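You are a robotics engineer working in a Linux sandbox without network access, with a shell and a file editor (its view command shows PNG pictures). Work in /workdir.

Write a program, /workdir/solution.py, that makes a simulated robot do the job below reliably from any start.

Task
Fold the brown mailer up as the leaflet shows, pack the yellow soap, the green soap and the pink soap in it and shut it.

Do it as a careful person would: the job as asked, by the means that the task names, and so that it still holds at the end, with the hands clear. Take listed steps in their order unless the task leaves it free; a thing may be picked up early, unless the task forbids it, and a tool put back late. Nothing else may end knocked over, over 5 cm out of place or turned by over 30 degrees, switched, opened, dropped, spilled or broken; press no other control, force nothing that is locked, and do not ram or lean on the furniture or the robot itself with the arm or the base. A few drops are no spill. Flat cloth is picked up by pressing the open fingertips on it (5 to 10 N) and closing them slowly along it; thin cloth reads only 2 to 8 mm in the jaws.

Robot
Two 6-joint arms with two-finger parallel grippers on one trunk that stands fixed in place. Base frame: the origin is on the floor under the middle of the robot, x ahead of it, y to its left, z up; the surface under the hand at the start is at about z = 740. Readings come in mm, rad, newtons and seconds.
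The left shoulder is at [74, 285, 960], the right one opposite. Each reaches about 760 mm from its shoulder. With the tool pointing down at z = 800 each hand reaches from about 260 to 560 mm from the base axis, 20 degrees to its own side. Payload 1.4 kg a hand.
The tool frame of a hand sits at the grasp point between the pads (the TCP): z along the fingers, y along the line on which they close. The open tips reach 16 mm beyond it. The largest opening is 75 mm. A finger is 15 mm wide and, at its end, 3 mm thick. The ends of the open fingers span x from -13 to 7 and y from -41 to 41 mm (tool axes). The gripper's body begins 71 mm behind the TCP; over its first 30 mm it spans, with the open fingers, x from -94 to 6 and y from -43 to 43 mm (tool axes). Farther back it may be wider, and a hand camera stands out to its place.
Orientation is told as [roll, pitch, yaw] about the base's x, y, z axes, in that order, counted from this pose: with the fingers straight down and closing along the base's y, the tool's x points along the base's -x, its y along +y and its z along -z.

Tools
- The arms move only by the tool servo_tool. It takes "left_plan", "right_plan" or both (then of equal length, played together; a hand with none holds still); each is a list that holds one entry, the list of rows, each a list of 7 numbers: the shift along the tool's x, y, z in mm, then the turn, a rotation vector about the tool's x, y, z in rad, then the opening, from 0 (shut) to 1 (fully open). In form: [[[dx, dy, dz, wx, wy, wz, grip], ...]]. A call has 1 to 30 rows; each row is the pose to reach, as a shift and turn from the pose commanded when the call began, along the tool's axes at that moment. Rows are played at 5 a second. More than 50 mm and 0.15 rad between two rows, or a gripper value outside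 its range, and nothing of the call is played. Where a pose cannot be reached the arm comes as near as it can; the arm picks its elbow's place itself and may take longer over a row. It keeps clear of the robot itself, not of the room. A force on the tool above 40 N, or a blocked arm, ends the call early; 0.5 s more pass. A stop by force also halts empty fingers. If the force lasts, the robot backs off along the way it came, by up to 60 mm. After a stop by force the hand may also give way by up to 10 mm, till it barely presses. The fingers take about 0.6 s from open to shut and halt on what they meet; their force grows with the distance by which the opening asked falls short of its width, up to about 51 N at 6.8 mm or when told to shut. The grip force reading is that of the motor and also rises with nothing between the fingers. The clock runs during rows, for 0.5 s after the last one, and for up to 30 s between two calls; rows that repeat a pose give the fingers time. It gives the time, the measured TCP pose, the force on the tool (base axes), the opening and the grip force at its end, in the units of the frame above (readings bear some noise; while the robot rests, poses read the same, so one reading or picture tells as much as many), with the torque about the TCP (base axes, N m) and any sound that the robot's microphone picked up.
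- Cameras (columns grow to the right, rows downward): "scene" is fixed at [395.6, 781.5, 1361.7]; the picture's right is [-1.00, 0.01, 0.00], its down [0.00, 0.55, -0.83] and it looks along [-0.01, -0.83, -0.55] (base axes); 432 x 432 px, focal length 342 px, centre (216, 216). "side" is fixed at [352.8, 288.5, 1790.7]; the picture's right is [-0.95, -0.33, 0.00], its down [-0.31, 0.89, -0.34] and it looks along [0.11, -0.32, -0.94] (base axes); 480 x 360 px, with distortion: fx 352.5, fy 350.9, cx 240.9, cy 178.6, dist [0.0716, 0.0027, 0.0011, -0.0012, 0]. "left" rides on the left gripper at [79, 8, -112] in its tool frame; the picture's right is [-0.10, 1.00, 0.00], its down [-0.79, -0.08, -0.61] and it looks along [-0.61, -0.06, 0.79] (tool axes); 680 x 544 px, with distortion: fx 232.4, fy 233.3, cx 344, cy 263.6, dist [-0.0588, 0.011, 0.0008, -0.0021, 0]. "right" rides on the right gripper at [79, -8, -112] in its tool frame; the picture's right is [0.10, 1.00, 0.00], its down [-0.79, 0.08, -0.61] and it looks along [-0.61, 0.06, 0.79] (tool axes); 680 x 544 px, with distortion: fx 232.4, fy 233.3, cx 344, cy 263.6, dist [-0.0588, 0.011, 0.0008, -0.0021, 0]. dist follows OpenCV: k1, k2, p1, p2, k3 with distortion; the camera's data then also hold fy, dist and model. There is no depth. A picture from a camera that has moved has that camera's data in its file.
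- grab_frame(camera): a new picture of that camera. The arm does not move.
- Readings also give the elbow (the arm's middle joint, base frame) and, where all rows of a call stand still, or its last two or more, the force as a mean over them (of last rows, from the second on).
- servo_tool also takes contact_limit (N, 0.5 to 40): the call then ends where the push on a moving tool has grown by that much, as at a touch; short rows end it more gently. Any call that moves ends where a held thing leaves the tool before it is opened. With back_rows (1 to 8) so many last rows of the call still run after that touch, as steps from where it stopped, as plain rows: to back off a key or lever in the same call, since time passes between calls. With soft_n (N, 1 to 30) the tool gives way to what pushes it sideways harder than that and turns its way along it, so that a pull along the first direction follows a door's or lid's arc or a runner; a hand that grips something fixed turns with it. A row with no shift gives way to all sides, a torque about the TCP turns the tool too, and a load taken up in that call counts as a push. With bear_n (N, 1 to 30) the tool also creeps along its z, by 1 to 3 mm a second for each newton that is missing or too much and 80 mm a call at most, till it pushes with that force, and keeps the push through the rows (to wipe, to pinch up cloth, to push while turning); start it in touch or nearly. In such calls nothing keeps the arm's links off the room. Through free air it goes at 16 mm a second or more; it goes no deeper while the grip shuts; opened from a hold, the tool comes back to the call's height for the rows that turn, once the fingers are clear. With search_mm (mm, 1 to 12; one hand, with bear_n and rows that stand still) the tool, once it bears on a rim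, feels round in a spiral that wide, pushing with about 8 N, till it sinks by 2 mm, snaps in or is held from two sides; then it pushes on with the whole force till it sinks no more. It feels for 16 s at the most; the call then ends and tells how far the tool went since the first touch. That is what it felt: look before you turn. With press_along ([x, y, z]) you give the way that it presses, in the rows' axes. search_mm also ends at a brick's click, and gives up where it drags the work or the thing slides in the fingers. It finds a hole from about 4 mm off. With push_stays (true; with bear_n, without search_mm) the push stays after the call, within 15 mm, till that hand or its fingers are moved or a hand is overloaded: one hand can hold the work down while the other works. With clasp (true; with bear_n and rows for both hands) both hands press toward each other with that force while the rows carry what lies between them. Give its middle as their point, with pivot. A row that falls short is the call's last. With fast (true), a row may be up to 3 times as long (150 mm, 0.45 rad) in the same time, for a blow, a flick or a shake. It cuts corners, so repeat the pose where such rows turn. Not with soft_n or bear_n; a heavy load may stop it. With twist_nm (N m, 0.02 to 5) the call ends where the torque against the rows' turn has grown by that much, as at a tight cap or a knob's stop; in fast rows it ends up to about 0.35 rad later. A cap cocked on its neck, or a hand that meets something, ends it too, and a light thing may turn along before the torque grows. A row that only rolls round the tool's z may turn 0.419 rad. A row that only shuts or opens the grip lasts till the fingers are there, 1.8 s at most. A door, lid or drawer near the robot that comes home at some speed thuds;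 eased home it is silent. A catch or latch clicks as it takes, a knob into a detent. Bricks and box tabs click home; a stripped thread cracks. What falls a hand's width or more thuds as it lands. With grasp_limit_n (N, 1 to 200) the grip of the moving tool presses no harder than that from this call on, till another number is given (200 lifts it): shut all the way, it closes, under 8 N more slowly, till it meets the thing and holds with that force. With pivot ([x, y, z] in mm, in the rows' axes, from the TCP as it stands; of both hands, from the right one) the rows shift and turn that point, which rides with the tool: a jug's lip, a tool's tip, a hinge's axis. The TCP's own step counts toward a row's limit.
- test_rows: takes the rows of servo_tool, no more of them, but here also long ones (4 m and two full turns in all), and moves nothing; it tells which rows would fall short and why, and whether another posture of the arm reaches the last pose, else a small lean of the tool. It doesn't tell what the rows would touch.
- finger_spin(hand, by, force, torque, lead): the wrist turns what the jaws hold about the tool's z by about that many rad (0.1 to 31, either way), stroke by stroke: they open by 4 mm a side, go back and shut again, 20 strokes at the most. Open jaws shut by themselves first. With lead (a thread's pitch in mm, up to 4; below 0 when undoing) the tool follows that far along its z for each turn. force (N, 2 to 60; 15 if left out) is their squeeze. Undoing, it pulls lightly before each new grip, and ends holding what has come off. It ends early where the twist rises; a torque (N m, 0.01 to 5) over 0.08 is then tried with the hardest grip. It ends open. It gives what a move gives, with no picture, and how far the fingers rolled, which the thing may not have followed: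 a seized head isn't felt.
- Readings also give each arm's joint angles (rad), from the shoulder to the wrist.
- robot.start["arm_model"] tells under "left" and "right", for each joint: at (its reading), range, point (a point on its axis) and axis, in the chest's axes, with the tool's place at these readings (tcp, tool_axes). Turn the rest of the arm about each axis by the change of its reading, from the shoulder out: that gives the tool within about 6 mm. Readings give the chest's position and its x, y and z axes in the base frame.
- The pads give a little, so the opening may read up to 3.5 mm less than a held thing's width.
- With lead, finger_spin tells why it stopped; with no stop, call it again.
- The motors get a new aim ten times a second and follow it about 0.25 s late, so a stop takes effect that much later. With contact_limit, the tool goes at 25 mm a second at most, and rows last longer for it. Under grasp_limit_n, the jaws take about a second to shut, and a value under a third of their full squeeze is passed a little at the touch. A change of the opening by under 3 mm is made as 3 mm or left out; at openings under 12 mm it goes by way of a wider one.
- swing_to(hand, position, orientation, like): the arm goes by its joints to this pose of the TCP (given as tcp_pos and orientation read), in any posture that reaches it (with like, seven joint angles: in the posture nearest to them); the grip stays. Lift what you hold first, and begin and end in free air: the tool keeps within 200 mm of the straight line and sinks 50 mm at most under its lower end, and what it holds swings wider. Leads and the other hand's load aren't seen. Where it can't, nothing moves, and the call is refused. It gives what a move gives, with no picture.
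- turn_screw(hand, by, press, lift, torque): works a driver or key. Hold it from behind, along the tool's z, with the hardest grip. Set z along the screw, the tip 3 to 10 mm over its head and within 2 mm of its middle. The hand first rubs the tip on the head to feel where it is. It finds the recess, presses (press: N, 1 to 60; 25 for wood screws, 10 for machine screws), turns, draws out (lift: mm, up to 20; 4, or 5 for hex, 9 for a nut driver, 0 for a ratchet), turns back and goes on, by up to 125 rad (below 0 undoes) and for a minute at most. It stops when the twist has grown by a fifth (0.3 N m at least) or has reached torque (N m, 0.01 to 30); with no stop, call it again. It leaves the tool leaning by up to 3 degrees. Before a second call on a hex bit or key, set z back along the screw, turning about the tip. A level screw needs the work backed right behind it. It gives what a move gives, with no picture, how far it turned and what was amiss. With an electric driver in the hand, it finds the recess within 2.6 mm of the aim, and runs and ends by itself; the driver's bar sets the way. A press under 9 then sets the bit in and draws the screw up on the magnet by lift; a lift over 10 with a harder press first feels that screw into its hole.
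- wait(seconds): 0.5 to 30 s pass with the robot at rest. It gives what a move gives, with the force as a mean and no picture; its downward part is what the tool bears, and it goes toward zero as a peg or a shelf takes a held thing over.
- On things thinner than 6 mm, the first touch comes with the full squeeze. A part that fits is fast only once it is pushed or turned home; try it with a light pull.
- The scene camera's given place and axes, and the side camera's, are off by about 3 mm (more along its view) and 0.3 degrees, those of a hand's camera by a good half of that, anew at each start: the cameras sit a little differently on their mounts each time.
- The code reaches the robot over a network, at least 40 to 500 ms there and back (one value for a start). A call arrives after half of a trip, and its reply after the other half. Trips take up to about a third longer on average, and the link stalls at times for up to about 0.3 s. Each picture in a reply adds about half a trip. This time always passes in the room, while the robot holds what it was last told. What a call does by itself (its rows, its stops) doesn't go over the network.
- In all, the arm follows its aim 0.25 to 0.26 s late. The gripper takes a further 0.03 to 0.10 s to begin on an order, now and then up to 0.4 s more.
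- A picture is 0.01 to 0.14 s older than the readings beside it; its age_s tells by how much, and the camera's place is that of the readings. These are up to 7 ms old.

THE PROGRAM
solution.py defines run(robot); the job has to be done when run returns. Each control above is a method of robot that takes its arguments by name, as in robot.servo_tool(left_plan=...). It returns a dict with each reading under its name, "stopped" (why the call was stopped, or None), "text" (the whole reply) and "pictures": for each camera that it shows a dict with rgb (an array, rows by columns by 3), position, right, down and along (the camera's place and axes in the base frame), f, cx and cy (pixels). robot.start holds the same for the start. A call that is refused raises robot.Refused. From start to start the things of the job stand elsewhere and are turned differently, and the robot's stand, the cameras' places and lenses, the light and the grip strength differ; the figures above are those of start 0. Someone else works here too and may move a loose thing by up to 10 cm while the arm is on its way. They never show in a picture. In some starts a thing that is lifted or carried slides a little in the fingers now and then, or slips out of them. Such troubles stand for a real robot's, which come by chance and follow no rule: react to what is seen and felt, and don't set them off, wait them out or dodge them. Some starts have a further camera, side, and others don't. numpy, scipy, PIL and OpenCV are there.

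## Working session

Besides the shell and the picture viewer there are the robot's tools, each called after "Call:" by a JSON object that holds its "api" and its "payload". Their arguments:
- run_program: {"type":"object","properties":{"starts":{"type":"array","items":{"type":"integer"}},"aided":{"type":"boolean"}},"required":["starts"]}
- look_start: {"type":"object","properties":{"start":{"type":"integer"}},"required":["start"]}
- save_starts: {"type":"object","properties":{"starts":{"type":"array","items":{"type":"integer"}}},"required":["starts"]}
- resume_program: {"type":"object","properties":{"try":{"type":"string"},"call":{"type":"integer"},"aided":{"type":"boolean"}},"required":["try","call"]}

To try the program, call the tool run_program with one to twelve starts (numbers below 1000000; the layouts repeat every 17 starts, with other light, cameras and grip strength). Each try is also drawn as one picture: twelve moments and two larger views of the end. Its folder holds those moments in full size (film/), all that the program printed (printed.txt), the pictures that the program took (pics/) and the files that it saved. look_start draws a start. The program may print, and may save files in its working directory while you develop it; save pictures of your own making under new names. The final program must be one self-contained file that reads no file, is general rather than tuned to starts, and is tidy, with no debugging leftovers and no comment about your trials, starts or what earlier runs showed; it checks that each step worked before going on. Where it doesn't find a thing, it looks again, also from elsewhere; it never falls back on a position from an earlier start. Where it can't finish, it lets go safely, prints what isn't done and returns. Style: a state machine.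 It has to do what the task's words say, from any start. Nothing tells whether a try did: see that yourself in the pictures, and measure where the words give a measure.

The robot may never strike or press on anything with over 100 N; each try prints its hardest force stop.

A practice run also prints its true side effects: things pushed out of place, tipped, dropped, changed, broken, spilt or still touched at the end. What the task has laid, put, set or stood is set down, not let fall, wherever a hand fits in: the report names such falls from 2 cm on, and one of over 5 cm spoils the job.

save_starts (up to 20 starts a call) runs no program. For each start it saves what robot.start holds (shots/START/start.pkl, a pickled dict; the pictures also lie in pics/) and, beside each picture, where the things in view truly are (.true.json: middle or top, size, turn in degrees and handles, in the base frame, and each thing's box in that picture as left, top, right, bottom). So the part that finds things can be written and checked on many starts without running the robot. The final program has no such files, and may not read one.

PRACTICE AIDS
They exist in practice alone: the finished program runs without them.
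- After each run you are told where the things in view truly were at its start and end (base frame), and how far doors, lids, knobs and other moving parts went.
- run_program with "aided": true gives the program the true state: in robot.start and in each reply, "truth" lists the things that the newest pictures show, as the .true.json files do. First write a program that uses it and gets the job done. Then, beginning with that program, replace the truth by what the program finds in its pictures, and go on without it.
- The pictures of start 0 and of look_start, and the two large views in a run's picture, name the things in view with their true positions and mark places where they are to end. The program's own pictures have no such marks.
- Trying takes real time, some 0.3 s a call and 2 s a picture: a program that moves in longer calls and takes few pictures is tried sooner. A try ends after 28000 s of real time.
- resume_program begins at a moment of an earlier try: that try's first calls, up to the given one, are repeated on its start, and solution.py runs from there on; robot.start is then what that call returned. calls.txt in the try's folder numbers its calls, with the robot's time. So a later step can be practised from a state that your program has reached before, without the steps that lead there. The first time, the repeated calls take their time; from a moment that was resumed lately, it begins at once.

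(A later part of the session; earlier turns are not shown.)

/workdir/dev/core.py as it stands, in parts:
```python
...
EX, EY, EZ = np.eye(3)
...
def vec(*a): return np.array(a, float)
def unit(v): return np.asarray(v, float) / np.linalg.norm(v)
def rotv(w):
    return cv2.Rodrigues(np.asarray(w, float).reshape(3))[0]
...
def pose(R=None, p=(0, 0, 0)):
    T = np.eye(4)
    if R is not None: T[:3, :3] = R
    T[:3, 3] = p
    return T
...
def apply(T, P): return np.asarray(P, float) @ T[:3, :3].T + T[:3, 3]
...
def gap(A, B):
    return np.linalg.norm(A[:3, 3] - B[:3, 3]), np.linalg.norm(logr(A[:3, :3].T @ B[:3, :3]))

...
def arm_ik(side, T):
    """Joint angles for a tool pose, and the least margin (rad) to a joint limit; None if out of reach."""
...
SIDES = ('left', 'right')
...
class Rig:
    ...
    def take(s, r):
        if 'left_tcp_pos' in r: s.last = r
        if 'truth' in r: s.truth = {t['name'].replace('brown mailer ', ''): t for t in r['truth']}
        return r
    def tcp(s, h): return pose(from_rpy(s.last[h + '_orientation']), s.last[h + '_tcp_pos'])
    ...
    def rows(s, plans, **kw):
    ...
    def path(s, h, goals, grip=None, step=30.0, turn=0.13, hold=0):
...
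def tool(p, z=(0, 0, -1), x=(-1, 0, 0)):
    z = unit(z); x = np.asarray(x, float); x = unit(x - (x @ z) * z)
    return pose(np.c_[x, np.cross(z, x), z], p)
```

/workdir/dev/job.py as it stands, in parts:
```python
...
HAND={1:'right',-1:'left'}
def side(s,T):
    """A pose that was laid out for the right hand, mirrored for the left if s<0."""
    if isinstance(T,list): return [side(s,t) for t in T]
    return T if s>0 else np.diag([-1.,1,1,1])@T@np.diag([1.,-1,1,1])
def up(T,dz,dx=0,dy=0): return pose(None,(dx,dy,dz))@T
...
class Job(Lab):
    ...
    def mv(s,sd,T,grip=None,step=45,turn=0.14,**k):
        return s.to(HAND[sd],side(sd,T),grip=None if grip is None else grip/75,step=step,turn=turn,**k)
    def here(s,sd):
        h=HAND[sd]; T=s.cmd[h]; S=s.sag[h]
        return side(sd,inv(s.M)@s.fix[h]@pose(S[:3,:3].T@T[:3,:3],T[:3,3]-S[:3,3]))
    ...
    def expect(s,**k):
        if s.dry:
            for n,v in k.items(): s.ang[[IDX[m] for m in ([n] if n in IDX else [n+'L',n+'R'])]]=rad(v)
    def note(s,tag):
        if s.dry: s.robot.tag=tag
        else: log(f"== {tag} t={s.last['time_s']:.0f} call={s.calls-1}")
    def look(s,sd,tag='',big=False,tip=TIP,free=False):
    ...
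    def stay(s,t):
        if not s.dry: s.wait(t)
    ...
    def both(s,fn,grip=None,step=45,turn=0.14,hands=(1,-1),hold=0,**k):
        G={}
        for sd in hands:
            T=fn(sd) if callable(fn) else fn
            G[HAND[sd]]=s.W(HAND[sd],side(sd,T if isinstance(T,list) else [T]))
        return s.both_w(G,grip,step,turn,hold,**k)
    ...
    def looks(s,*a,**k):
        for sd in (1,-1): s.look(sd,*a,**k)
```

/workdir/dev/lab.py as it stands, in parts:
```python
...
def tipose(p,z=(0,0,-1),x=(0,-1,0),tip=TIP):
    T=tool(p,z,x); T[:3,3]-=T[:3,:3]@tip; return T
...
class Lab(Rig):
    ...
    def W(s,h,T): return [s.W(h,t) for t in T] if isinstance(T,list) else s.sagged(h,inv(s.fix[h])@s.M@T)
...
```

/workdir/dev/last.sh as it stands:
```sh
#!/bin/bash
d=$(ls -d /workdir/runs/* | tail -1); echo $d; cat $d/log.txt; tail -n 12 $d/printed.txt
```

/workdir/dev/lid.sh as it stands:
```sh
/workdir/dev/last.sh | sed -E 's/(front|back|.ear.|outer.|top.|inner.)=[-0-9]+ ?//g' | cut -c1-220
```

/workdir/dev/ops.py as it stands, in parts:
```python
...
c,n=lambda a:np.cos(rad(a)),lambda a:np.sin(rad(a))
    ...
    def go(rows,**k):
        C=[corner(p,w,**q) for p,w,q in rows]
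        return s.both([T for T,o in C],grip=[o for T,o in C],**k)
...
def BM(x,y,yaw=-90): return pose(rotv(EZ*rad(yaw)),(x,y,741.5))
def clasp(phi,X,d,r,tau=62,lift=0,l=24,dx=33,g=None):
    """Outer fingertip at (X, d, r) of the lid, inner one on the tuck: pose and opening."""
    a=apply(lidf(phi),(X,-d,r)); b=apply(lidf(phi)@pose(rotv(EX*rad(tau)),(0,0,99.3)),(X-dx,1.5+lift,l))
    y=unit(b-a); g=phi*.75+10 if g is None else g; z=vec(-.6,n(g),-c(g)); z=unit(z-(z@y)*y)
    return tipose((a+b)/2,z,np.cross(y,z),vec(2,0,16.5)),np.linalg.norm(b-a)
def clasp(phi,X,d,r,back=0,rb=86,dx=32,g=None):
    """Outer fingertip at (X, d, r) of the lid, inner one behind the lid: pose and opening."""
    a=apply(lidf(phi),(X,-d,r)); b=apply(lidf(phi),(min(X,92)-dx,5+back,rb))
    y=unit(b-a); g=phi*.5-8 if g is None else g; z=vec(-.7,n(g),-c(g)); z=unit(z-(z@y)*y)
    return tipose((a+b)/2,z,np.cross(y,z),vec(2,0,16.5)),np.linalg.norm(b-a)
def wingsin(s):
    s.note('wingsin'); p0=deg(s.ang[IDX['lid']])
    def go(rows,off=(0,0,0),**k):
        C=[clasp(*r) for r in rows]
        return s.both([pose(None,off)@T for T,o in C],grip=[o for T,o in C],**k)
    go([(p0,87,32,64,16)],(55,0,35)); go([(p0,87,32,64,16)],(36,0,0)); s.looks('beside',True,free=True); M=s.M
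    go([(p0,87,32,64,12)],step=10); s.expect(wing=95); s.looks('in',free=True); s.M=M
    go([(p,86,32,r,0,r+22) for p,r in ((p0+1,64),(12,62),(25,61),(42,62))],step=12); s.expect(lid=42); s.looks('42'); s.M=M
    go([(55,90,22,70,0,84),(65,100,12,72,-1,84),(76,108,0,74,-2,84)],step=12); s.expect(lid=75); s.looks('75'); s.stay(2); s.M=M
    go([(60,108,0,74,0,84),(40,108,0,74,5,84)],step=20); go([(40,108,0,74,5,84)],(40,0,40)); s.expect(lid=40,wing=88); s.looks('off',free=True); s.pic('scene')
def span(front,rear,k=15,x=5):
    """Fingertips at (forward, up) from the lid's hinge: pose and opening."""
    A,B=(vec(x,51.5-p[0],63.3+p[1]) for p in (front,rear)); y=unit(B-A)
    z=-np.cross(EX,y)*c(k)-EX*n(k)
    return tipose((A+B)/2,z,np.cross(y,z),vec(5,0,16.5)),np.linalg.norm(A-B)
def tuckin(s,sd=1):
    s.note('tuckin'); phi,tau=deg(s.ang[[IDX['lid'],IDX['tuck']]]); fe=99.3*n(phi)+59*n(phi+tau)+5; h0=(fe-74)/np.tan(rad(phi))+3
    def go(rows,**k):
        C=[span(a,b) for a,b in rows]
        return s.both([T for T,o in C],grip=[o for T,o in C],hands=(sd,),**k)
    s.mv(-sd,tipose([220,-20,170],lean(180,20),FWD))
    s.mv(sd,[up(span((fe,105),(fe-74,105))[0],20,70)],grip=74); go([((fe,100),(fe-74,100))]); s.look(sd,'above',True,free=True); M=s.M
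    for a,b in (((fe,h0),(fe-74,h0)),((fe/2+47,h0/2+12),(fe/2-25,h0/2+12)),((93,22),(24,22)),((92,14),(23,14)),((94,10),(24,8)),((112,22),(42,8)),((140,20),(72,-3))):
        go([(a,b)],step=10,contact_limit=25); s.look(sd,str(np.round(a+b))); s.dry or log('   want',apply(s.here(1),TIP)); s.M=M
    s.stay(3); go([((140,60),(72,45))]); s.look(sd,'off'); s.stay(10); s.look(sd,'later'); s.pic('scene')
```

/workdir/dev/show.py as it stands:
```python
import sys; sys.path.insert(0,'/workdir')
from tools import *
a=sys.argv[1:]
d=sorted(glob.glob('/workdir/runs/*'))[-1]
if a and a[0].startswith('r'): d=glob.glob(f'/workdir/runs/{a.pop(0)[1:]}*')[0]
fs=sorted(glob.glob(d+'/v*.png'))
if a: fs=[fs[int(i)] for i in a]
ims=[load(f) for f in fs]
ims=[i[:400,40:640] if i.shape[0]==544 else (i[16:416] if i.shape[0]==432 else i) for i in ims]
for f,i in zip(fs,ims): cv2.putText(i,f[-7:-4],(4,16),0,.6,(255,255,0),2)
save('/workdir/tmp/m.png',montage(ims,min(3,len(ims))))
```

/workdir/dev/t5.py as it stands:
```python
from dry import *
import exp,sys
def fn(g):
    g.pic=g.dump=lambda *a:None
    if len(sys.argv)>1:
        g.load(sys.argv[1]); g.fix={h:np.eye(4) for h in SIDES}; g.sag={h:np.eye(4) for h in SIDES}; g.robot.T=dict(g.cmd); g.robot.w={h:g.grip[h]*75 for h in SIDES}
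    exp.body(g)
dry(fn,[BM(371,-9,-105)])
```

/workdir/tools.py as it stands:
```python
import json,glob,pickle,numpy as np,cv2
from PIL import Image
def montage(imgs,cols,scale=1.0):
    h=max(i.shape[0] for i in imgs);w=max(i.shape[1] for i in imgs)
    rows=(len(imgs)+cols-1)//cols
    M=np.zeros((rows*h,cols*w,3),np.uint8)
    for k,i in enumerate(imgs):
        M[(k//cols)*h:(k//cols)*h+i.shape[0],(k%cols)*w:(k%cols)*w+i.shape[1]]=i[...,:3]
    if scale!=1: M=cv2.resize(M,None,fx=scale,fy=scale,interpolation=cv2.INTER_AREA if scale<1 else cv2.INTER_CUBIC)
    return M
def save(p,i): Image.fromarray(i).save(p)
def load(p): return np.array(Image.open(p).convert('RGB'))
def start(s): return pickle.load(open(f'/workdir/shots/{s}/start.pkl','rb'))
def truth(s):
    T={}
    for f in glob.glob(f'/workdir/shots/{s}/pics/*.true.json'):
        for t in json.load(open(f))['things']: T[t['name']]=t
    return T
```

View /workdir/tmp/m.png

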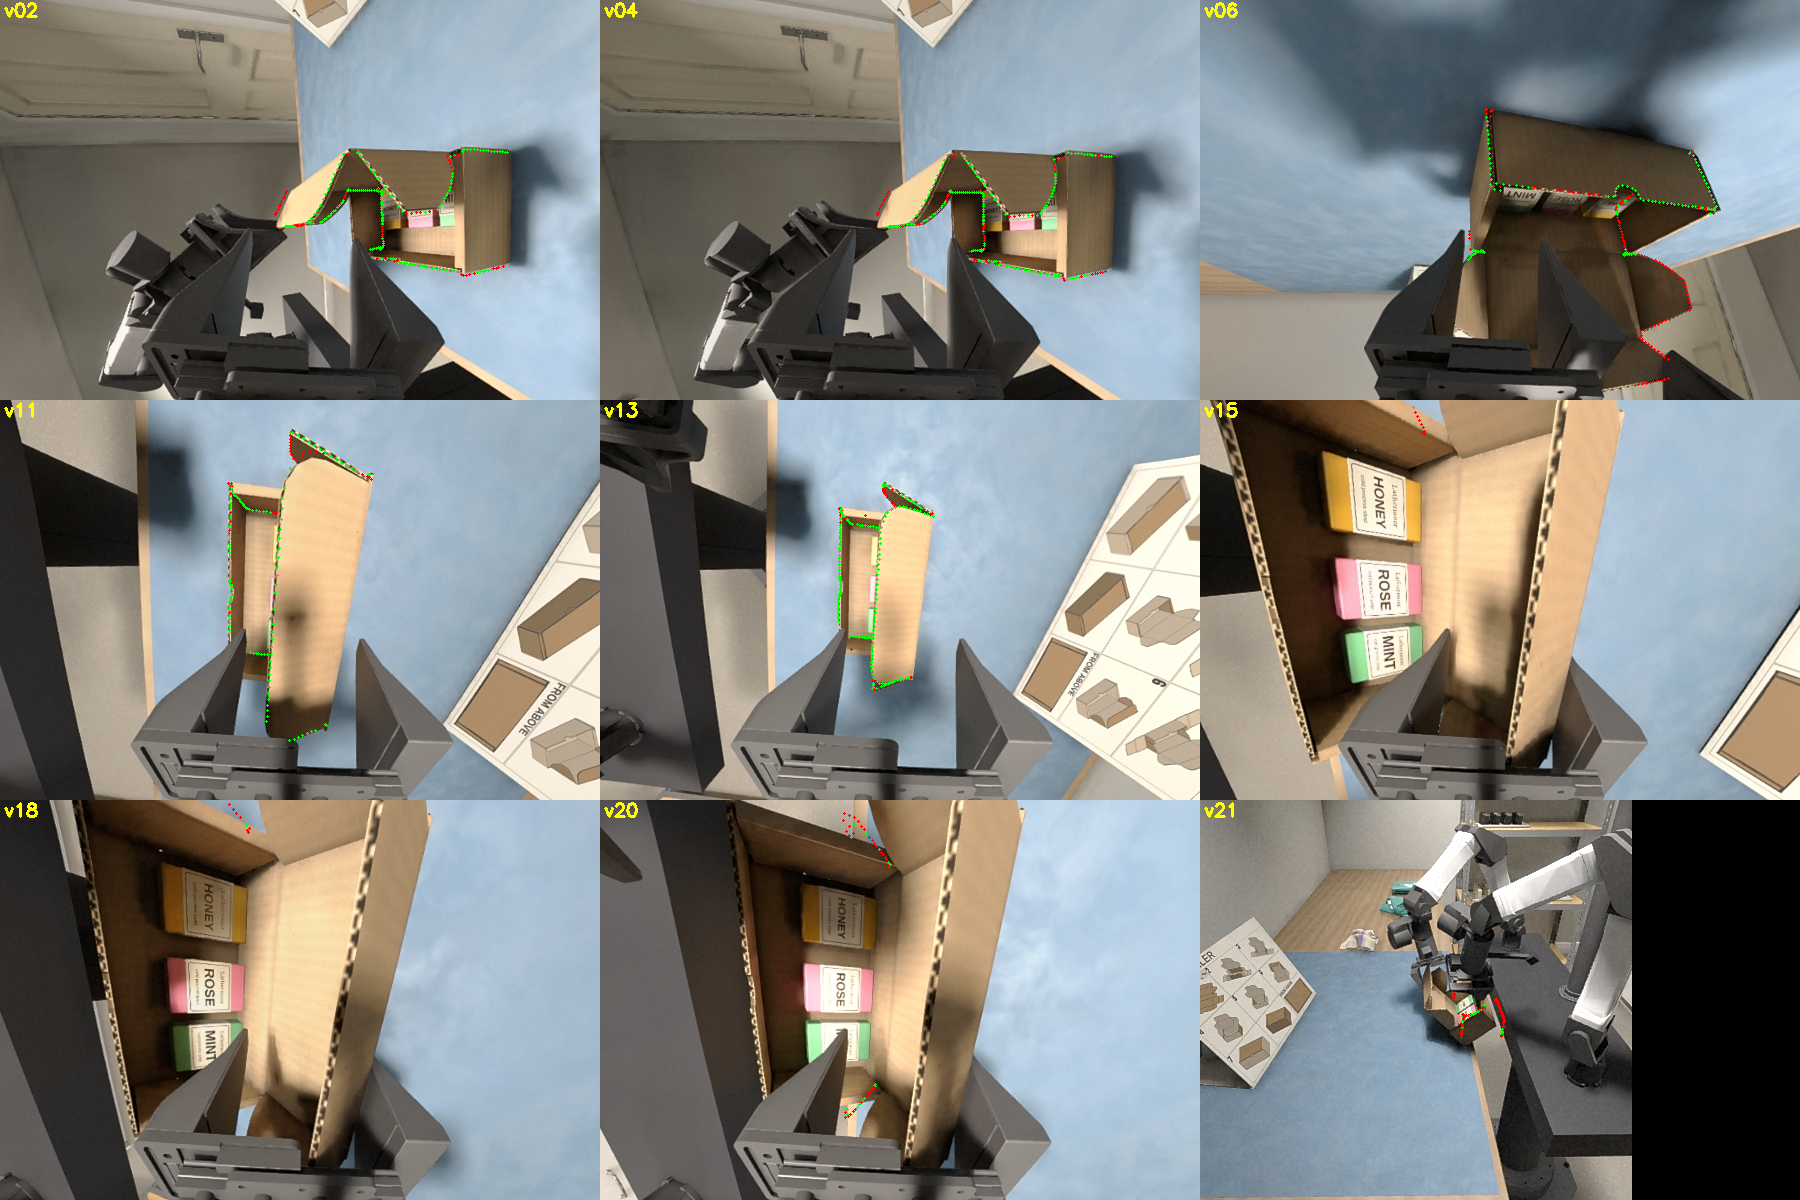

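```bash
cd /workdir/dev; cat >> core.py <<'EOF'

def arm_fk(side, q):
    sg = 1.0 if side == 'left' else -1.0
    er = vec(np.cos(q[0]), -sg * np.sin(q[0]), 0); et = np.cross(EZ, er)
    way = lambda a: np.cos(a) * er + np.sin(a) * EZ
    a1 = np.pi / 2 - q[1]; a2 = a1 - q[2]; a3 = a2 - q[3]
    wrist = vec(60, 300 * sg, 960) + 20 * er + 264 * way(a1) + 245 * way(a2) + 60 * way(a2 + np.pi / 2) + 74 * way(a3)
    lean = sg * (q[4] - np.pi / 2)
    z = np.cos(lean) * way(a3) + np.sin(lean) * et
    x = rotv(z * -sg * q[5]) @ -way(a3 + np.pi / 2)
    return tool(wrist + 44.0 * x + 166.3 * z, z, x)

def turn_through(side, A, B):
    """Poses from A to B: the grasp point goes straight, and the wrist turns the way that its joints allow."""
    qa, qb = arm_ik(side, A)[0], arm_ik(side, B)[0]
    if qa is None or qb is None: return [B]
    n = 1 + int(np.abs(qb - qa).max() / 0.5)
    return [pose(arm_fk(side, qa + t * (qb - qa))[:3, :3], A[:3, 3] + t * (B[:3, 3] - A[:3, 3])) for t in np.arange(1, n) / n] + [B]
EOF
python3 - <<'EOF'
from core import *
for h in SIDES:
    for T in (tool([400,30,900],(.3,.4,-1),(-1,.5,0)),tool([350,-100,800],(.6,-.4,-.5),(-1,-.5,0))):
        print(gap(arm_fk(h,arm_ik(h,T)[0]),T))
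t=open('job.py').read()
t+='''    def travel(s,fn,grip=None,hands=(1,-1),**k):
        G={HAND[sd]:s.W(HAND[sd],side(sd,fn(sd) if callable(fn) else fn)) for sd in hands}
        return s.rows({h:s.path(h,turn_through(h,s.cmd[h],T),None if grip is None else grip/75,45,.14) for h,T in G.items()},**k)
'''
open('job.py','w').write(t)
t=open('lab.py').read()
t=t.replace("        if 'truth' in r:\n","        if 'hand out of reach' in r['text'] and s.calls>1 and getattr(s,'strict',1): raise SystemExit\n        if 'truth' in r:\n")
open('lab.py','w').write(t)
t=open('ops.py').read()
t=t.replace("go([(p0,87,32,64,16)],(55,0,35)); go(","s.both(lambda sd:up(s.here(sd),10,50)); s.travel(up(clasp(p0,87,32,64,16)[0],35,65),66); go(")
open('ops.py','w').write(t)
EOF
python3 t5.py r
```

```text
(np.float64(1.139086659085919e-13), np.float64(2.465112498988856e-16))
(np.float64(1.6140428288623166e-13), np.float64(2.673112944131585e-16))
(np.float64(1.632702903446565e-13), np.float64(3.428960688598743e-16))
(np.float64(1.632702903446565e-13), np.float64(4.627882797950688e-16))
4 wingsin lr wingL:3 wingR:3
5 wingsin lr lid:-5 tuck:-7 wingL:-1 wingR:-1
6 wingsin lr lid:-4 tuck:-8
11 tuckin r marg:[8]
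12 tuckin r marg:[8]
13 tuckin r tuck:-4
14 tuckin r lid:1 tuck:-12
15 tuckin r lid:-2 tuck:-12 wingR:0
16 tuckin r lid:-2 tuck:-12 wingR:-2
17 tuckin r lid:-7 tuck:-12 wingR:-3
18 tuckin r lid:-12 tuck:-10 wingR:-11
19 tuckin r lid:-7 tuck:-2
time 31.500000000000004 calls 19
```

Call:
{"api": "resume_program", "payload": {"try": "070_start0", "call": 335, "aided": true}}

```text
start 0: the program ran to its end; ended at 492 s after 44 calls; force stops 4, the hardest at 46 N; side effects: order box lid is still touched; order box flap is still touched; picture: runs/074_start0/film.png
truly, at the start (base frame, mm): brown mailer middle [371.0, -9.0, 741.0], turned -105.0 degrees; yellow soap middle [337.0, 270.0, 748.0], turned -115.0 degrees; brown mailer inside top [375.0, -10.0, 743.0], turned -105.0 degrees; green soap middle [333.0, -352.0, 748.0], turned -125.0 degrees; pink soap middle [510.0, -338.0, 748.0], turned -106.0 degrees; brown mailer right inner wall middle [320.0, -201.0, 741.0], turned to -0.0 degrees (shut 90.0, open 0.0); brown mailer right wall top middle [329.0, -168.0, 741.0], turned to -0.0 degrees (shut 90.0, open 0.0); brown mailer right outer wall middle [338.0, -134.0, 741.0], turned to -0.0 degrees (shut 90.0, open 0.0); brown mailer right back ear middle [420.0, -143.0, 741.0], turned to 0.0 degrees (shut 90.0, open 0.0); brown mailer front wall middle [291.0, 12.0, 741.0], turned to 0.0 degrees (shut 90.0, open 0.0); brown mailer right front ear middle [262.0, -102.0, 741.0], turned to -0.0 degrees (shut 90.0, open 0.0); brown mailer left front ear middle [322.0, 126.0, 741.0], turned to -0.0 degrees (shut 90.0, open 0.0); brown mailer right lid wing middle [502.0, -157.0, 741.0], turned to 0.0 degrees (shut 90.0, open 0.0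); brown mailer left outer wall middle [404.0, 117.0, 741.0], turned to -0.0 degrees (shut 90.0, open 0.0); brown mailer back wall middle [452.0, -30.0, 741.0], turned to -0.0 degrees (shut 90.0, open 0.0); brown mailer left wall top middle [413.0, 151.0, 741.0], turned to -0.0 degrees (shut 90.0, open 0.0)
truly, at the end (base frame, mm): brown mailer middle [296.0, -58.0, 741.0], turned -82.0 degrees; yellow soap middle [306.0, 3.0, 751.0], turned -82.0 degrees; brown mailer inside top [300.0, -57.0, 743.0], turned -82.0 degrees; green soap middle [320.0, -112.0, 751.0], turned -82.0 degrees; pink soap middle [314.0, -57.0, 751.0], turned -83.0 degrees; brown mailer tuck flap middle [311.0, -56.0, 915.0], turned to 59.0 degrees (shut 90.0, open 0.0); brown mailer lid middle [341.0, -52.0, 854.0], turned to 5.4 degrees (shut 90.0, open 0.0); brown mailer right lid wing middle [333.0, -150.0, 852.0], turned to 66.8 degrees (shut 90.0, open 0.0); brown mailer back wall middle [347.0, -51.0, 773.0], turned to 90.6 degrees (shut 90.0, open 0.0); brown mailer left lid wing middle [308.0, 41.0, 852.0], turned to 65.0 degrees (shut 90.0, open 0.0); brown mailer right wall top middle [309.0, -152.0, 804.0], turned to 94.6 degrees (shut 90.0, open 0.0); brown mailer front wall middle [245.0, -65.0, 773.0], turned to 89.5 degrees (shut 90.0, open 0.0); brown mailer left wall top middle [283.0, 36.0, 805.0], turned to 90.3 degrees (shut 90.0, open 0.0); brown mailer right inner wall middle [308.0, -148.0, 773.0], turned to 84.8 degrees (shut 90.0, open 0.0); brown mailer right outer wall middle [309.0, -156.0, 773.0], turned to 89.6 degrees (shut 90.0, open 0.0); brown mailer left inner wall middle [284.0, 33.0, 774.0], turned to 89.0 degrees (shut 90.0, open 0.0)
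truly, parts that move: brown mailer right inner wall turns from 90 (shut) to 0 (open) degrees: -0 at the start, -0 to 98.2 on the way, 84.8 at the end; brown mailer right wall top turns from 90 (shut) to 0 (open) degrees: -0 at the start, -0 to 95.2 on the way, 94.6 at the end; brown mailer right outer wall turns from 90 (shut) to 0 (open) degrees: -0 at the start, -0 to 89.6 on the way, 89.6 at the end; brown mailer right back ear turns from 90 (shut) to 0 (open) degrees: 0 at the start, 0 to 0 on the way, 0 at the end; brown mailer front wall turns from 90 (shut) to 0 (open) degrees: 0 at the start, 0 to 89.5 on the way, 89.5 at the end; brown mailer right front ear turns from 90 (shut) to 0 (open) degrees: -0 at the start, -0 to 89.5 on the way, 89.5 at the end; brown mailer left front ear turns from 90 (shut) to 0 (open) degrees: -0 at the start, -0 to 89.5 on the way, 89.5 at the end; brown mailer right lid wing turns from 90 (shut) to 0 (open) degrees: 0 at the start, 0 to 102.9 on the way, 66.8 at the end
```

```bash
cd /workdir; dev/lid.sh; python3 dev/show.py 2 4 6 11 13 15 -4 -2 -1
```

```text
/workdir/runs/074_start0
== wingsin t=430 call=335
v00 beside r [109.5  39.2 142.9] F [0.9 4.1 0.3] w66 hit0.65 d 8.7 sag [11.5  3.7  0.7] box(418,-47,741,-85) tuck=59 wingL=63 wingR=62 
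v01 beside l [108.1  44.3 144.7] F [-0.4  0.5  1. ] w66 hit0.65 d 10.0 sag [ 4.   0.6 -0.3] box(418,-47,741,-85) tuck=59 wingL=63 wingR=62 
v02 in r [ 71.9  44.8 133.5] F [1.  2.2 0.7] w63 hit0.76 d 3.3 sag [7.6 5.8 3.4] box(418,-47,741,-85) tuck=59 wingL=102 wingR=94 
v03 in l [ 69.   46.4 132.9] F [-2.1 -5.1  0.7] w63 hit0.68 d 4.8 sag [ 0.2  2.2 -0.6] box(418,-47,741,-85) tuck=59 wingL=101 wingR=95 
v04 42 r [ 70.   29.9 107.8] F [ 2.2  5.5 -1.3] w54 hit0.46 d 3.1 box(377,-50,741,-84) lid=14 tuck=59 wingL=101 wingR=103 
v05 42 l [ 68.9  35.7 104.1] F [-1.2  3.5 -0.9] w54 hit0.44 d 3.8 box(377,-50,741,-84) lid=14 tuck=59 wingL=100 wingR=103 
v06 75 r [79.6 50.2 87.5] F [-1.   1.9  0.4] w50 hit0.32 d 2.4 box(346,-54,741,-84) lid=30 wingL=86 wingR=86 
v07 75 l [74.9 48.6 88. ] F [-1.3 -1.6  1.4] w50 hit0.40 d 5.8 box(346,-54,741,-84) lid=30 wingL=86 wingR=86 
v08 off r [126.    4.6 169.7] F [-0.2  3.4  0.5] w50 hit0.71 d 7.4 sag [2.1 1.4 1. ] box(338,-53,741,-80) lid=13 tuck=59 wingL=68 wingR=67 
v09 off l [121.9   6.5 162.4] F [1.6 3.9 0.5] w50 hit0.62 d 6.6 sag [-1.4  2.9  1. ] box(338,-53,741,-80) lid=13 tuck=59 wingL=68 wingR=67 
DUMP s call 355
== tuckin t=453 call=355
v11 above r [  4.3   1.7 163. ] F [ 0.3 -1.3  1.1] w74 hit0.55 d 7.1 sag [ 9.   3.6 -1.9] box(338,-53,741,-80) lid=13 tuck=59 wingL=68 wingR=67 
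v12 [84. 46. 10. 46.] r [  8.3   2.8 106. ] F [ 0.2 -0.1  2.9] w74 hit0.57 d 1.5 box(338,-53,741,-80) lid=14 tuck=68 wingL=68 wingR=67 
   want [  7.7   3.  107.9]
v13 [89. 35. 17. 35.] r [ 5.9  1.6 99.9] F [ 2.1 -2.7 19.3] w74 hit0.58 d 1.5 box(338,-53,742,-80) tilt=1 lid=16 tuck=75 wingL=68 wingR=67 
   want [ 7.2 -2.4 95.3]
v14 [93 22 24 22] r [ 5.  -3.2 91.2] F [ 3.7 -5.4 34.5] w70 hit0.54 d 3.2 box(340,-52,744,-81) tilt=3 lid=21 tuck=75 wingL=70 wingR=68 
   want [  7.3 -11.7  81. ]
   > stopped in row 1 (right hand): the force on the tool passed its limit at 46 N (the readings are from after the stop); the commanded pose is now the measured one
v15 [92 14 23 14] r [ 3.9  6.8 95.8] F [ 2.8 -2.2 18.3] w69 hit0.70 d 4.9 box(341,-51,747,-81) tilt=6 lid=22 tuck=81 wingL=72 wingR=68 
   want [ 6.  -3.3 97.8]
   > stopped in row 4 (right hand): the force on the tool passed its limit at 43 N (the readings are from after the stop); the commanded pose is now the measured one
v16 [94 10 24  8] r [ 3.1 21.6 91.7] F [ 3.3 -0.2 15.9] w69 hit0.47 d 4.3 box(342,-50,752,-82) tilt=12 lid=22 tuck=90 wingL=72 wingR=68 
   want [ 5.5 11.6 93.6]
   > stopped in row 5 (right hand): the force on the tool passed its limit at 44 N (the readings are from after the stop); the commanded pose is now the measured one
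v17 [112  22  42   8] r [ 1.  36.1 86.5] F [ 2.8  0.5 13.5] w72 hit0.00 d 0.0 box(344,-50,758,-82) tilt=19 lid=23 tuck=95 wingL=73 wingR=68 
   want [ 3.4 26.1 88.4]
   > stopped in row 6 (right hand): the force on the tool passed its limit at 42 N (the readings are from after the stop); the commanded pose is now the measured one
v18 [140  20  72  -3] r [ 1.5 39.9 83.9] F [ 4.5  0.2 13.4] w72 hit0.06 d 2.5 box(344,-50,759,-82) tilt=20 lid=23 tuck=95 wingL=73 wingR=67 
   want [ 3.8 29.9 85.8]
v19 off r [  3.    0.5 123. ] F [1.5 0.2 1.6] w70 hit0.33 d 1.9 box(300,-57,742,-82) lid=6 tuck=59 wingL=65 wingR=67 
v20 later r [  3.1   1.6 123.6] F [ 0.4  0.8 -0.2] w70 hit0.32 d 0.7 box(296,-58,741,-82) lid=5 tuck=59 wingL=65 wingR=67 
DUMP t call 379
```

View /workdir/tmp/m.png

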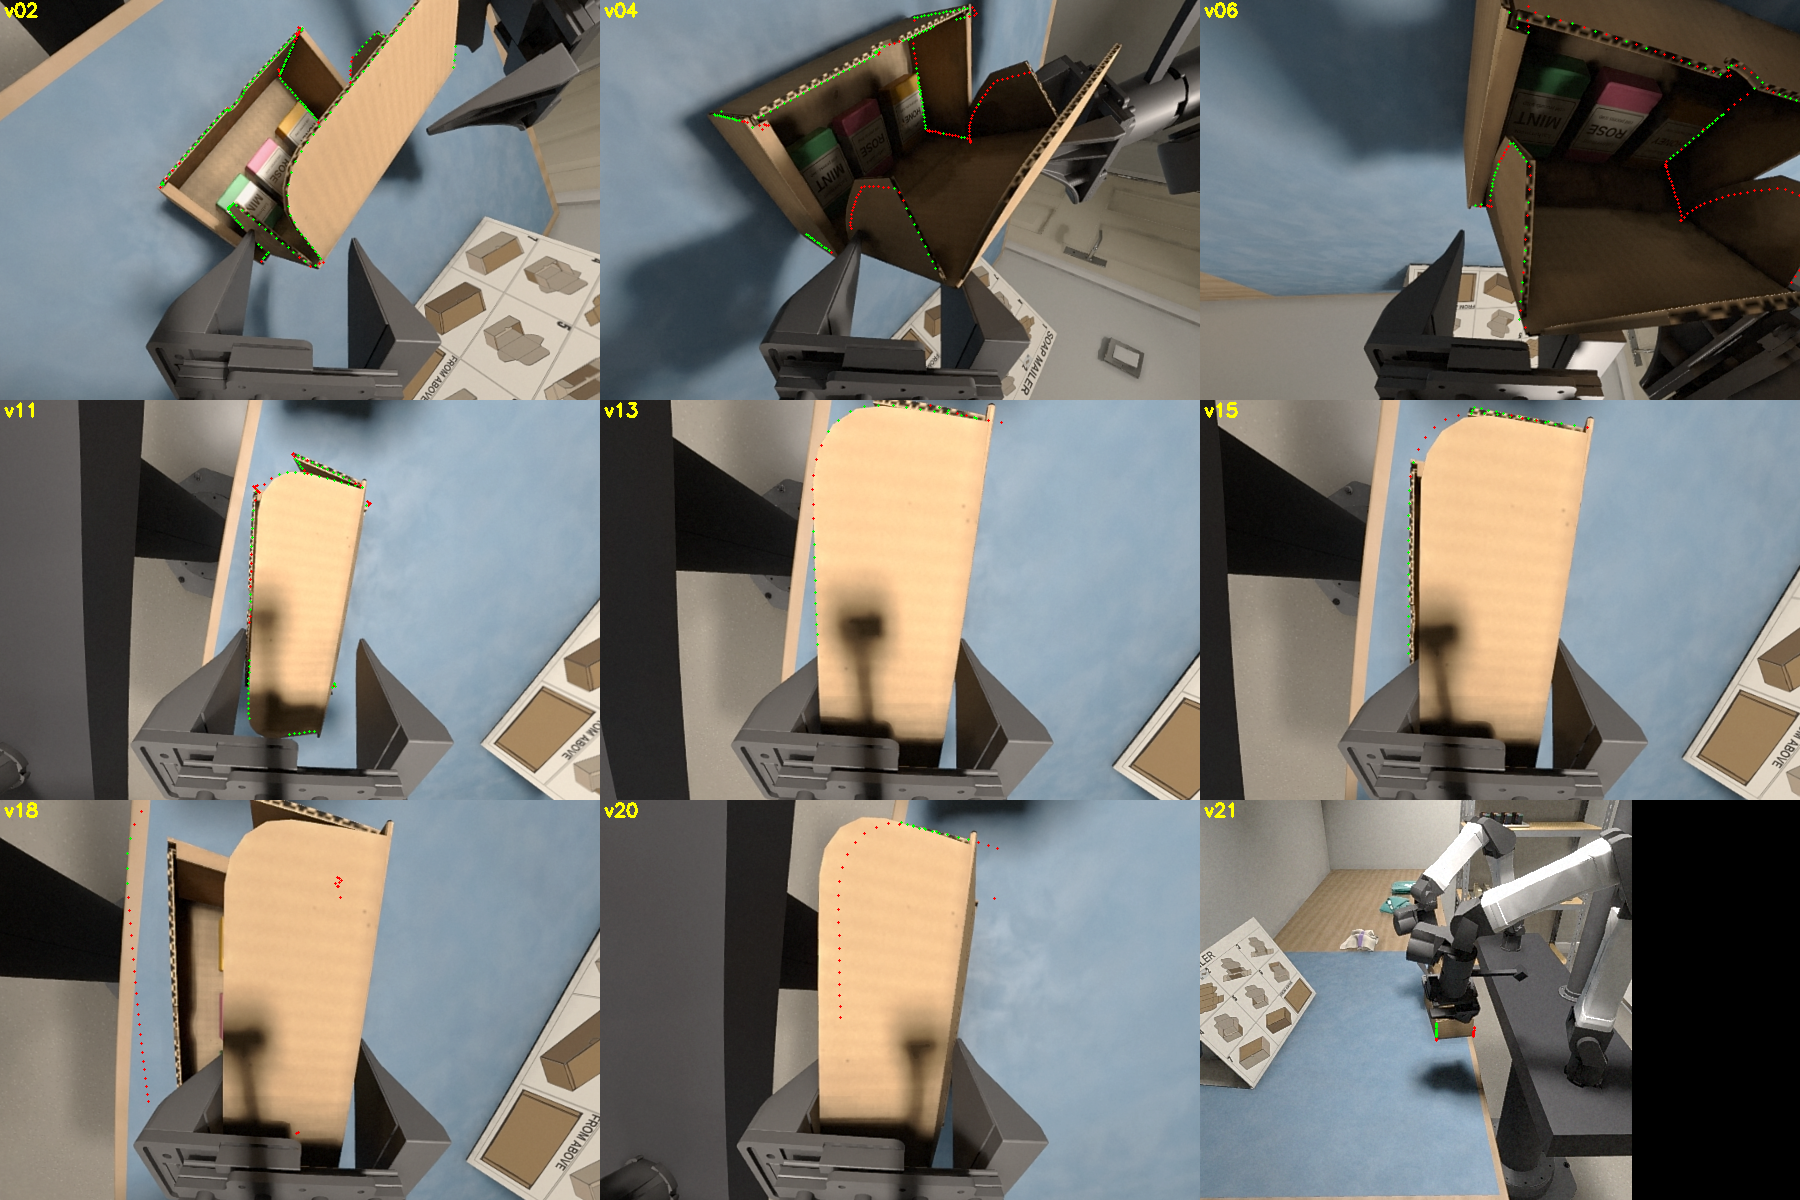

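```bash
cd /workdir/dev; python3 - <<'EOF'
t=open('ops.py').read()
t=t[:t.rindex('def clasp')]+'''def wingsin(s):
    s.note('wingsin'); tau=deg(s.ang[IDX['tuck']]); p0=deg(s.ang[IDX['lid']])
    def go(rows,**k):
        C=[clasp(p,X,d,r,tau+dt,lift,l=17,g=p*.6+5) for p,X,d,r,dt,lift in rows]
        return s.both([T for T,o in C],grip=[o for T,o in C],**k)
    s.both(lambda sd:up(s.here(sd),5,30)); s.travel(clasp(p0,160,26,75,tau,20,17,g=5)[0],66)
    go([(p0,124,26,64,0,12)]); s.looks('beside',True,free=True); M=s.M
    go([(p0,105,30,64,0,10),(p0,88,33,64,0,6)],step=10); s.expect(wing=95); s.looks('in',free=True); s.M=M
    go([(p,87,32,r,dt,lift) for p,r,dt,lift in ((p0+2,62,4,-2),(12,61,10,-3),(25,61,14,-3.5),(42,62,16,-3.5))],step=12); s.expect(lid=42,tuck=75,wing=90); s.looks('42')
def span(front,rear,k=18,x=12):
    """Fingertips at (forward, up) from the lid's hinge: pose and opening."""
    A,B=(vec(x,51.5-p[0],63.3+p[1]) for p in (front,rear)); y=unit(B-A)
    z=-np.cross(EX,y)*c(k)-EX*n(k)
    return tipose((A+B)/2,z,np.cross(y,z),vec(5,0,16.5)),np.linalg.norm(A-B)
def tuckin(s,sd=1):
    s.note('tuckin')
    def go(rows,**k):
        C=[span(a,b) for a,b in rows]
        return s.both([T for T,o in C],grip=[o for T,o in C],hands=(sd,),**k)
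    s.mv(sd,[up(s.here(sd),14,18),up(s.here(sd),45,40)],grip=74); s.travel(span((125,88),(52,96))[0],74,hands=(sd,)); s.look(sd,'above',True,free=True); M=s.M
    phi,tau=deg(s.ang[[IDX['lid'],IDX['tuck']]]); fe=99.3*n(phi)+59*n(phi+tau)+6; h0=(fe-73)/np.tan(rad(phi))+3
    if phi<30: raise SystemExit
    for i,(a,b) in enumerate((((fe,h0-10),(fe-73,h0)),((112,30),(39,38)),((100,22),(28,27)),((93,18),(24,20)),((92,13),(23,14)),((94,10),(24,8)),((112,22),(42,8)),((140,20),(72,-3)))):
        go([(a,b)],step=10,contact_limit=25); s.look(sd,str(np.round(a+b))); s.dry or log('   want',apply(s.here(1),TIP)); s.M=M
        if i==1: s.mv(-sd,[up(s.here(-sd),10,20),up(s.here(-sd),50,110)])
        if not s.dry and s.truth['brown mailer']['tilt']>8: raise SystemExit
    s.stay(3); go([((140,60),(72,45))]); s.look(sd,'off'); s.stay(10); s.look(sd,'later'); s.pic('scene')
'''
open('ops.py','w').write(t)
EOF
sed -i 's/(front|back|.ear.|outer.|top.|inner.)/(front|back|.ear.|outer.|top.|inner.)/' lid.sh; python3 t5.py r
```

```text
4 wingsin lr wingL:0 wingR:0
5 wingsin lr tuck:-6
9 tuckin r lid:3 tuck:-3
11 tuckin r lid:4 tuck:-7
12 tuckin r lid:-1 tuck:-9 wingR:4
13 tuckin r lid:-4 tuck:-11 wingR:-2
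14 tuckin r lid:-5 tuck:-11 wingR:-3
15 tuckin r lid:-7 tuck:-9 wingR:-1
16 tuckin r lid:-12 tuck:-8 wingR:-8
17 tuckin r lid:-6 tuck:0
time 26.7 calls 17
```

Call:
{"api": "resume_program", "payload": {"try": "070_start0", "call": 335, "aided": true}}

```text
start 0: the program ran to its end; ended at 461 s after 25 calls; force stops 0; side effects: order box lid is still touched; order box flap is still touched; order box front is still touched; picture: runs/075_start0/film.png
truly, at the start (base frame, mm): brown mailer middle [371.0, -9.0, 741.0], turned -105.0 degrees; yellow soap middle [337.0, 270.0, 748.0], turned -115.0 degrees; brown mailer inside top [375.0, -10.0, 743.0], turned -105.0 degrees; green soap middle [333.0, -352.0, 748.0], turned -125.0 degrees; pink soap middle [510.0, -338.0, 748.0], turned -106.0 degrees; brown mailer right inner wall middle [320.0, -201.0, 741.0], turned to -0.0 degrees (shut 90.0, open 0.0); brown mailer right wall top middle [329.0, -168.0, 741.0], turned to -0.0 degrees (shut 90.0, open 0.0); brown mailer right outer wall middle [338.0, -134.0, 741.0], turned to -0.0 degrees (shut 90.0, open 0.0); brown mailer right back ear middle [420.0, -143.0, 741.0], turned to 0.0 degrees (shut 90.0, open 0.0); brown mailer front wall middle [291.0, 12.0, 741.0], turned to 0.0 degrees (shut 90.0, open 0.0); brown mailer right front ear middle [262.0, -102.0, 741.0], turned to -0.0 degrees (shut 90.0, open 0.0); brown mailer left front ear middle [322.0, 126.0, 741.0], turned to -0.0 degrees (shut 90.0, open 0.0); brown mailer right lid wing middle [502.0, -157.0, 741.0], turned to 0.0 degrees (shut 90.0, open 0.0); brown mailer left outer wall middle [404.0, 117.0, 741.0], turned to -0.0 degrees (shut 90.0, open 0.0); brown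 mailer back wall middle [452.0, -30.0, 741.0], turned to -0.0 degrees (shut 90.0, open 0.0); brown mailer left wall top middle [413.0, 151.0, 741.0], turned to -0.0 degrees (shut 90.0, open 0.0)
truly, at the end (base frame, mm): brown mailer middle [431.0, -44.0, 763.0], turned -86.0 degrees; yellow soap middle [447.0, 14.0, 765.0], turned -85.0 degrees; brown mailer inside top [435.0, -44.0, 763.0], turned -86.0 degrees; green soap middle [456.0, -97.0, 764.0], turned -86.0 degrees; pink soap middle [452.0, -45.0, 764.0], turned -86.0 degrees; brown mailer tuck flap middle [444.0, -43.0, 869.0], turned to 101.5 degrees (shut 90.0, open 0.0); brown mailer lid middle [487.0, -40.0, 841.0], turned to 55.5 degrees (shut 90.0, open 0.0); brown mailer front wall middle [397.0, -47.0, 813.0], turned to 89.6 degrees (shut 90.0, open 0.0); brown mailer right lid wing middle [473.0, -129.0, 831.0], turned to 88.1 degrees (shut 90.0, open 0.0); brown mailer right wall top middle [465.0, -137.0, 821.0], turned to 81.1 degrees (shut 90.0, open 0.0); brown mailer back wall middle [493.0, -39.0, 769.0], turned to 84.9 degrees (shut 90.0, open 0.0); brown mailer right inner wall middle [452.0, -134.0, 793.0], turned to 98.2 degrees (shut 90.0, open 0.0); brown mailer right outer wall middle [452.0, -141.0, 792.0], turned to 89.6 degrees (shut 90.0, open 0.0); brown mailer left lid wing middle [460.0, 46.0, 831.0], turned to 88.1 degrees (shut 90.0, open 0.0); brown mailer left wall top middle [450.0, 53.0, 820.0], turned to 93.1 degrees (shut 90.0, open 0.0); brown mailer left inner wall middle [437.0, 48.0, 792.0], turned to 86.2 degrees (shut 90.0, open 0.0)
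truly, parts that move: brown mailer right inner wall turns from 90 (shut) to 0 (open) degrees: -0 at the start, -0 to 98.2 on the way, 98.2 at the end; brown mailer right wall top turns from 90 (shut) to 0 (open) degrees: -0 at the start, -0 to 81.1 on the way, 81.1 at the end; brown mailer right outer wall turns from 90 (shut) to 0 (open) degrees: -0 at the start, -0 to 89.6 on the way, 89.6 at the end; brown mailer right back ear turns from 90 (shut) to 0 (open) degrees: 0 at the start, 0 to 89.5 on the way, 89.5 at the end; brown mailer front wall turns from 90 (shut) to 0 (open) degrees: 0 at the start, 0 to 89.6 on the way, 89.6 at the end; brown mailer right front ear turns from 90 (shut) to 0 (open) degrees: -0 at the start, -0 to 89.5 on the way, 89.5 at the end; brown mailer left front ear turns from 90 (shut) to 0 (open) degrees: -0 at the start, -0 to 89.5 on the way, 89.5 at the end; brown mailer right lid wing turns from 90 (shut) to 0 (open) degrees: 0 at the start, 0 to 103.1 on the way, 88.1 at the end
```

```bash
cd /workdir; dev/lid.sh; python3 dev/show.py 6 8 10 -4 -2 -1
```

```text
/workdir/runs/075_start0
== wingsin t=430 call=335
v00 beside r [111.   25.1 157.2] F [ 1.4  4.4 -0.7] w66 hit0.55 d 10.5 sag [12.   5.   5.7] box(418,-47,741,-85) tuck=59 wingL=63 wingR=62 
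v01 beside l [110.4  32.5 157.7] F [-0.   0.7  1.3] w66 hit0.54 d 9.2 sag [ 4.3 -0.2  3.4] box(418,-47,741,-85) tuck=59 wingL=63 wingR=62 
v02 in r [ 70.1  33.3 153.7] F [ 1.4  2.  -1.2] w63 hit0.63 d 1.6 sag [8.3 3.6 4.6] box(418,-47,741,-85) tuck=59 wingL=98 wingR=100 
v03 in l [ 68.6  31.4 150.6] F [-1.7 -3.6  0.1] w63 hit0.64 d 4.3 sag [1.8 1.1 0.3] box(418,-47,741,-85) tuck=59 wingL=98 wingR=100 
v04 42 r [ 67.6 -28.9 110.3] F [ 1.8  3.6 -0.5] w52 hit0.47 d 3.2 box(425,-46,741,-84) tuck=76 wingL=100 wingR=103 
v05 42 l [ 68.  -30.8 109.8] F [-1.6  0.9  1.2] w53 hit0.43 d 3.8 box(425,-46,741,-84) tuck=76 wingL=100 wingR=103 
DUMP s call 346
== tuckin t=443 call=346
v06 above r [ 10.2 -35.3 157.1] F [ 0.9 -2.5 -1.1] w74 hit0.83 d 4.4 sag [ 4.4 -0.4 -0.7] box(426,-47,741,-84) lid=40 tuck=74 wingL=100 wingR=88 
v07 [124.  53.  51.  63.] r [ 17.7 -38.  120.6] F [ 0.2 -0.3  2. ] w74 hit0.85 d 1.9 box(426,-47,741,-84) lid=40 tuck=74 wingL=100 wingR=88 
   want [ 13.8 -35.1 120.8]
v08 [112  30  39  38] r [ 14.7 -14.4 102.6] F [ 2.6 -2.5  5.3] w74 hit0.78 d 2.1 box(426,-46,741,-85) lid=33 tuck=90 wingL=98 wingR=87 
   want [ 16.7 -22.3  96.5]
   > stopped in row 1 (right hand): the held thing left the tool; the commanded pose is now the measured one
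v09 [100  22  28  27] r [15.5 -6.  99.4] F [1.4 0.4 1.8] w72 hit0.70 d 1.5 box(426,-46,741,-85) lid=30 tuck=99 wingL=86 wingR=86 
   want [ 14.5 -10.5 100.1]
   > stopped in row 3 (right hand): the force on the tool changed by as much as was asked; the commanded pose now lies on the row's line, as far along as the tool got
v10 [93 18 24 20] r [15.   4.6 93.9] F [0.9 2.2 4.4] w69 hit0.58 d 7.1 box(426,-45,748,-86) tilt=7 lid=32 tuck=102 wingL=86 wingR=86 
   want [14.  -0.  94.5]
v11 [92 13 23 14] r [14.  16.  72.7] F [ 6.2 -1.4 20.6] w69 hit0.69 d 6.9 box(431,-44,763,-86) tilt=25 lid=55 tuck=102 wingL=88 wingR=88 
   want [ 14.8 -13.1  57.8]
```

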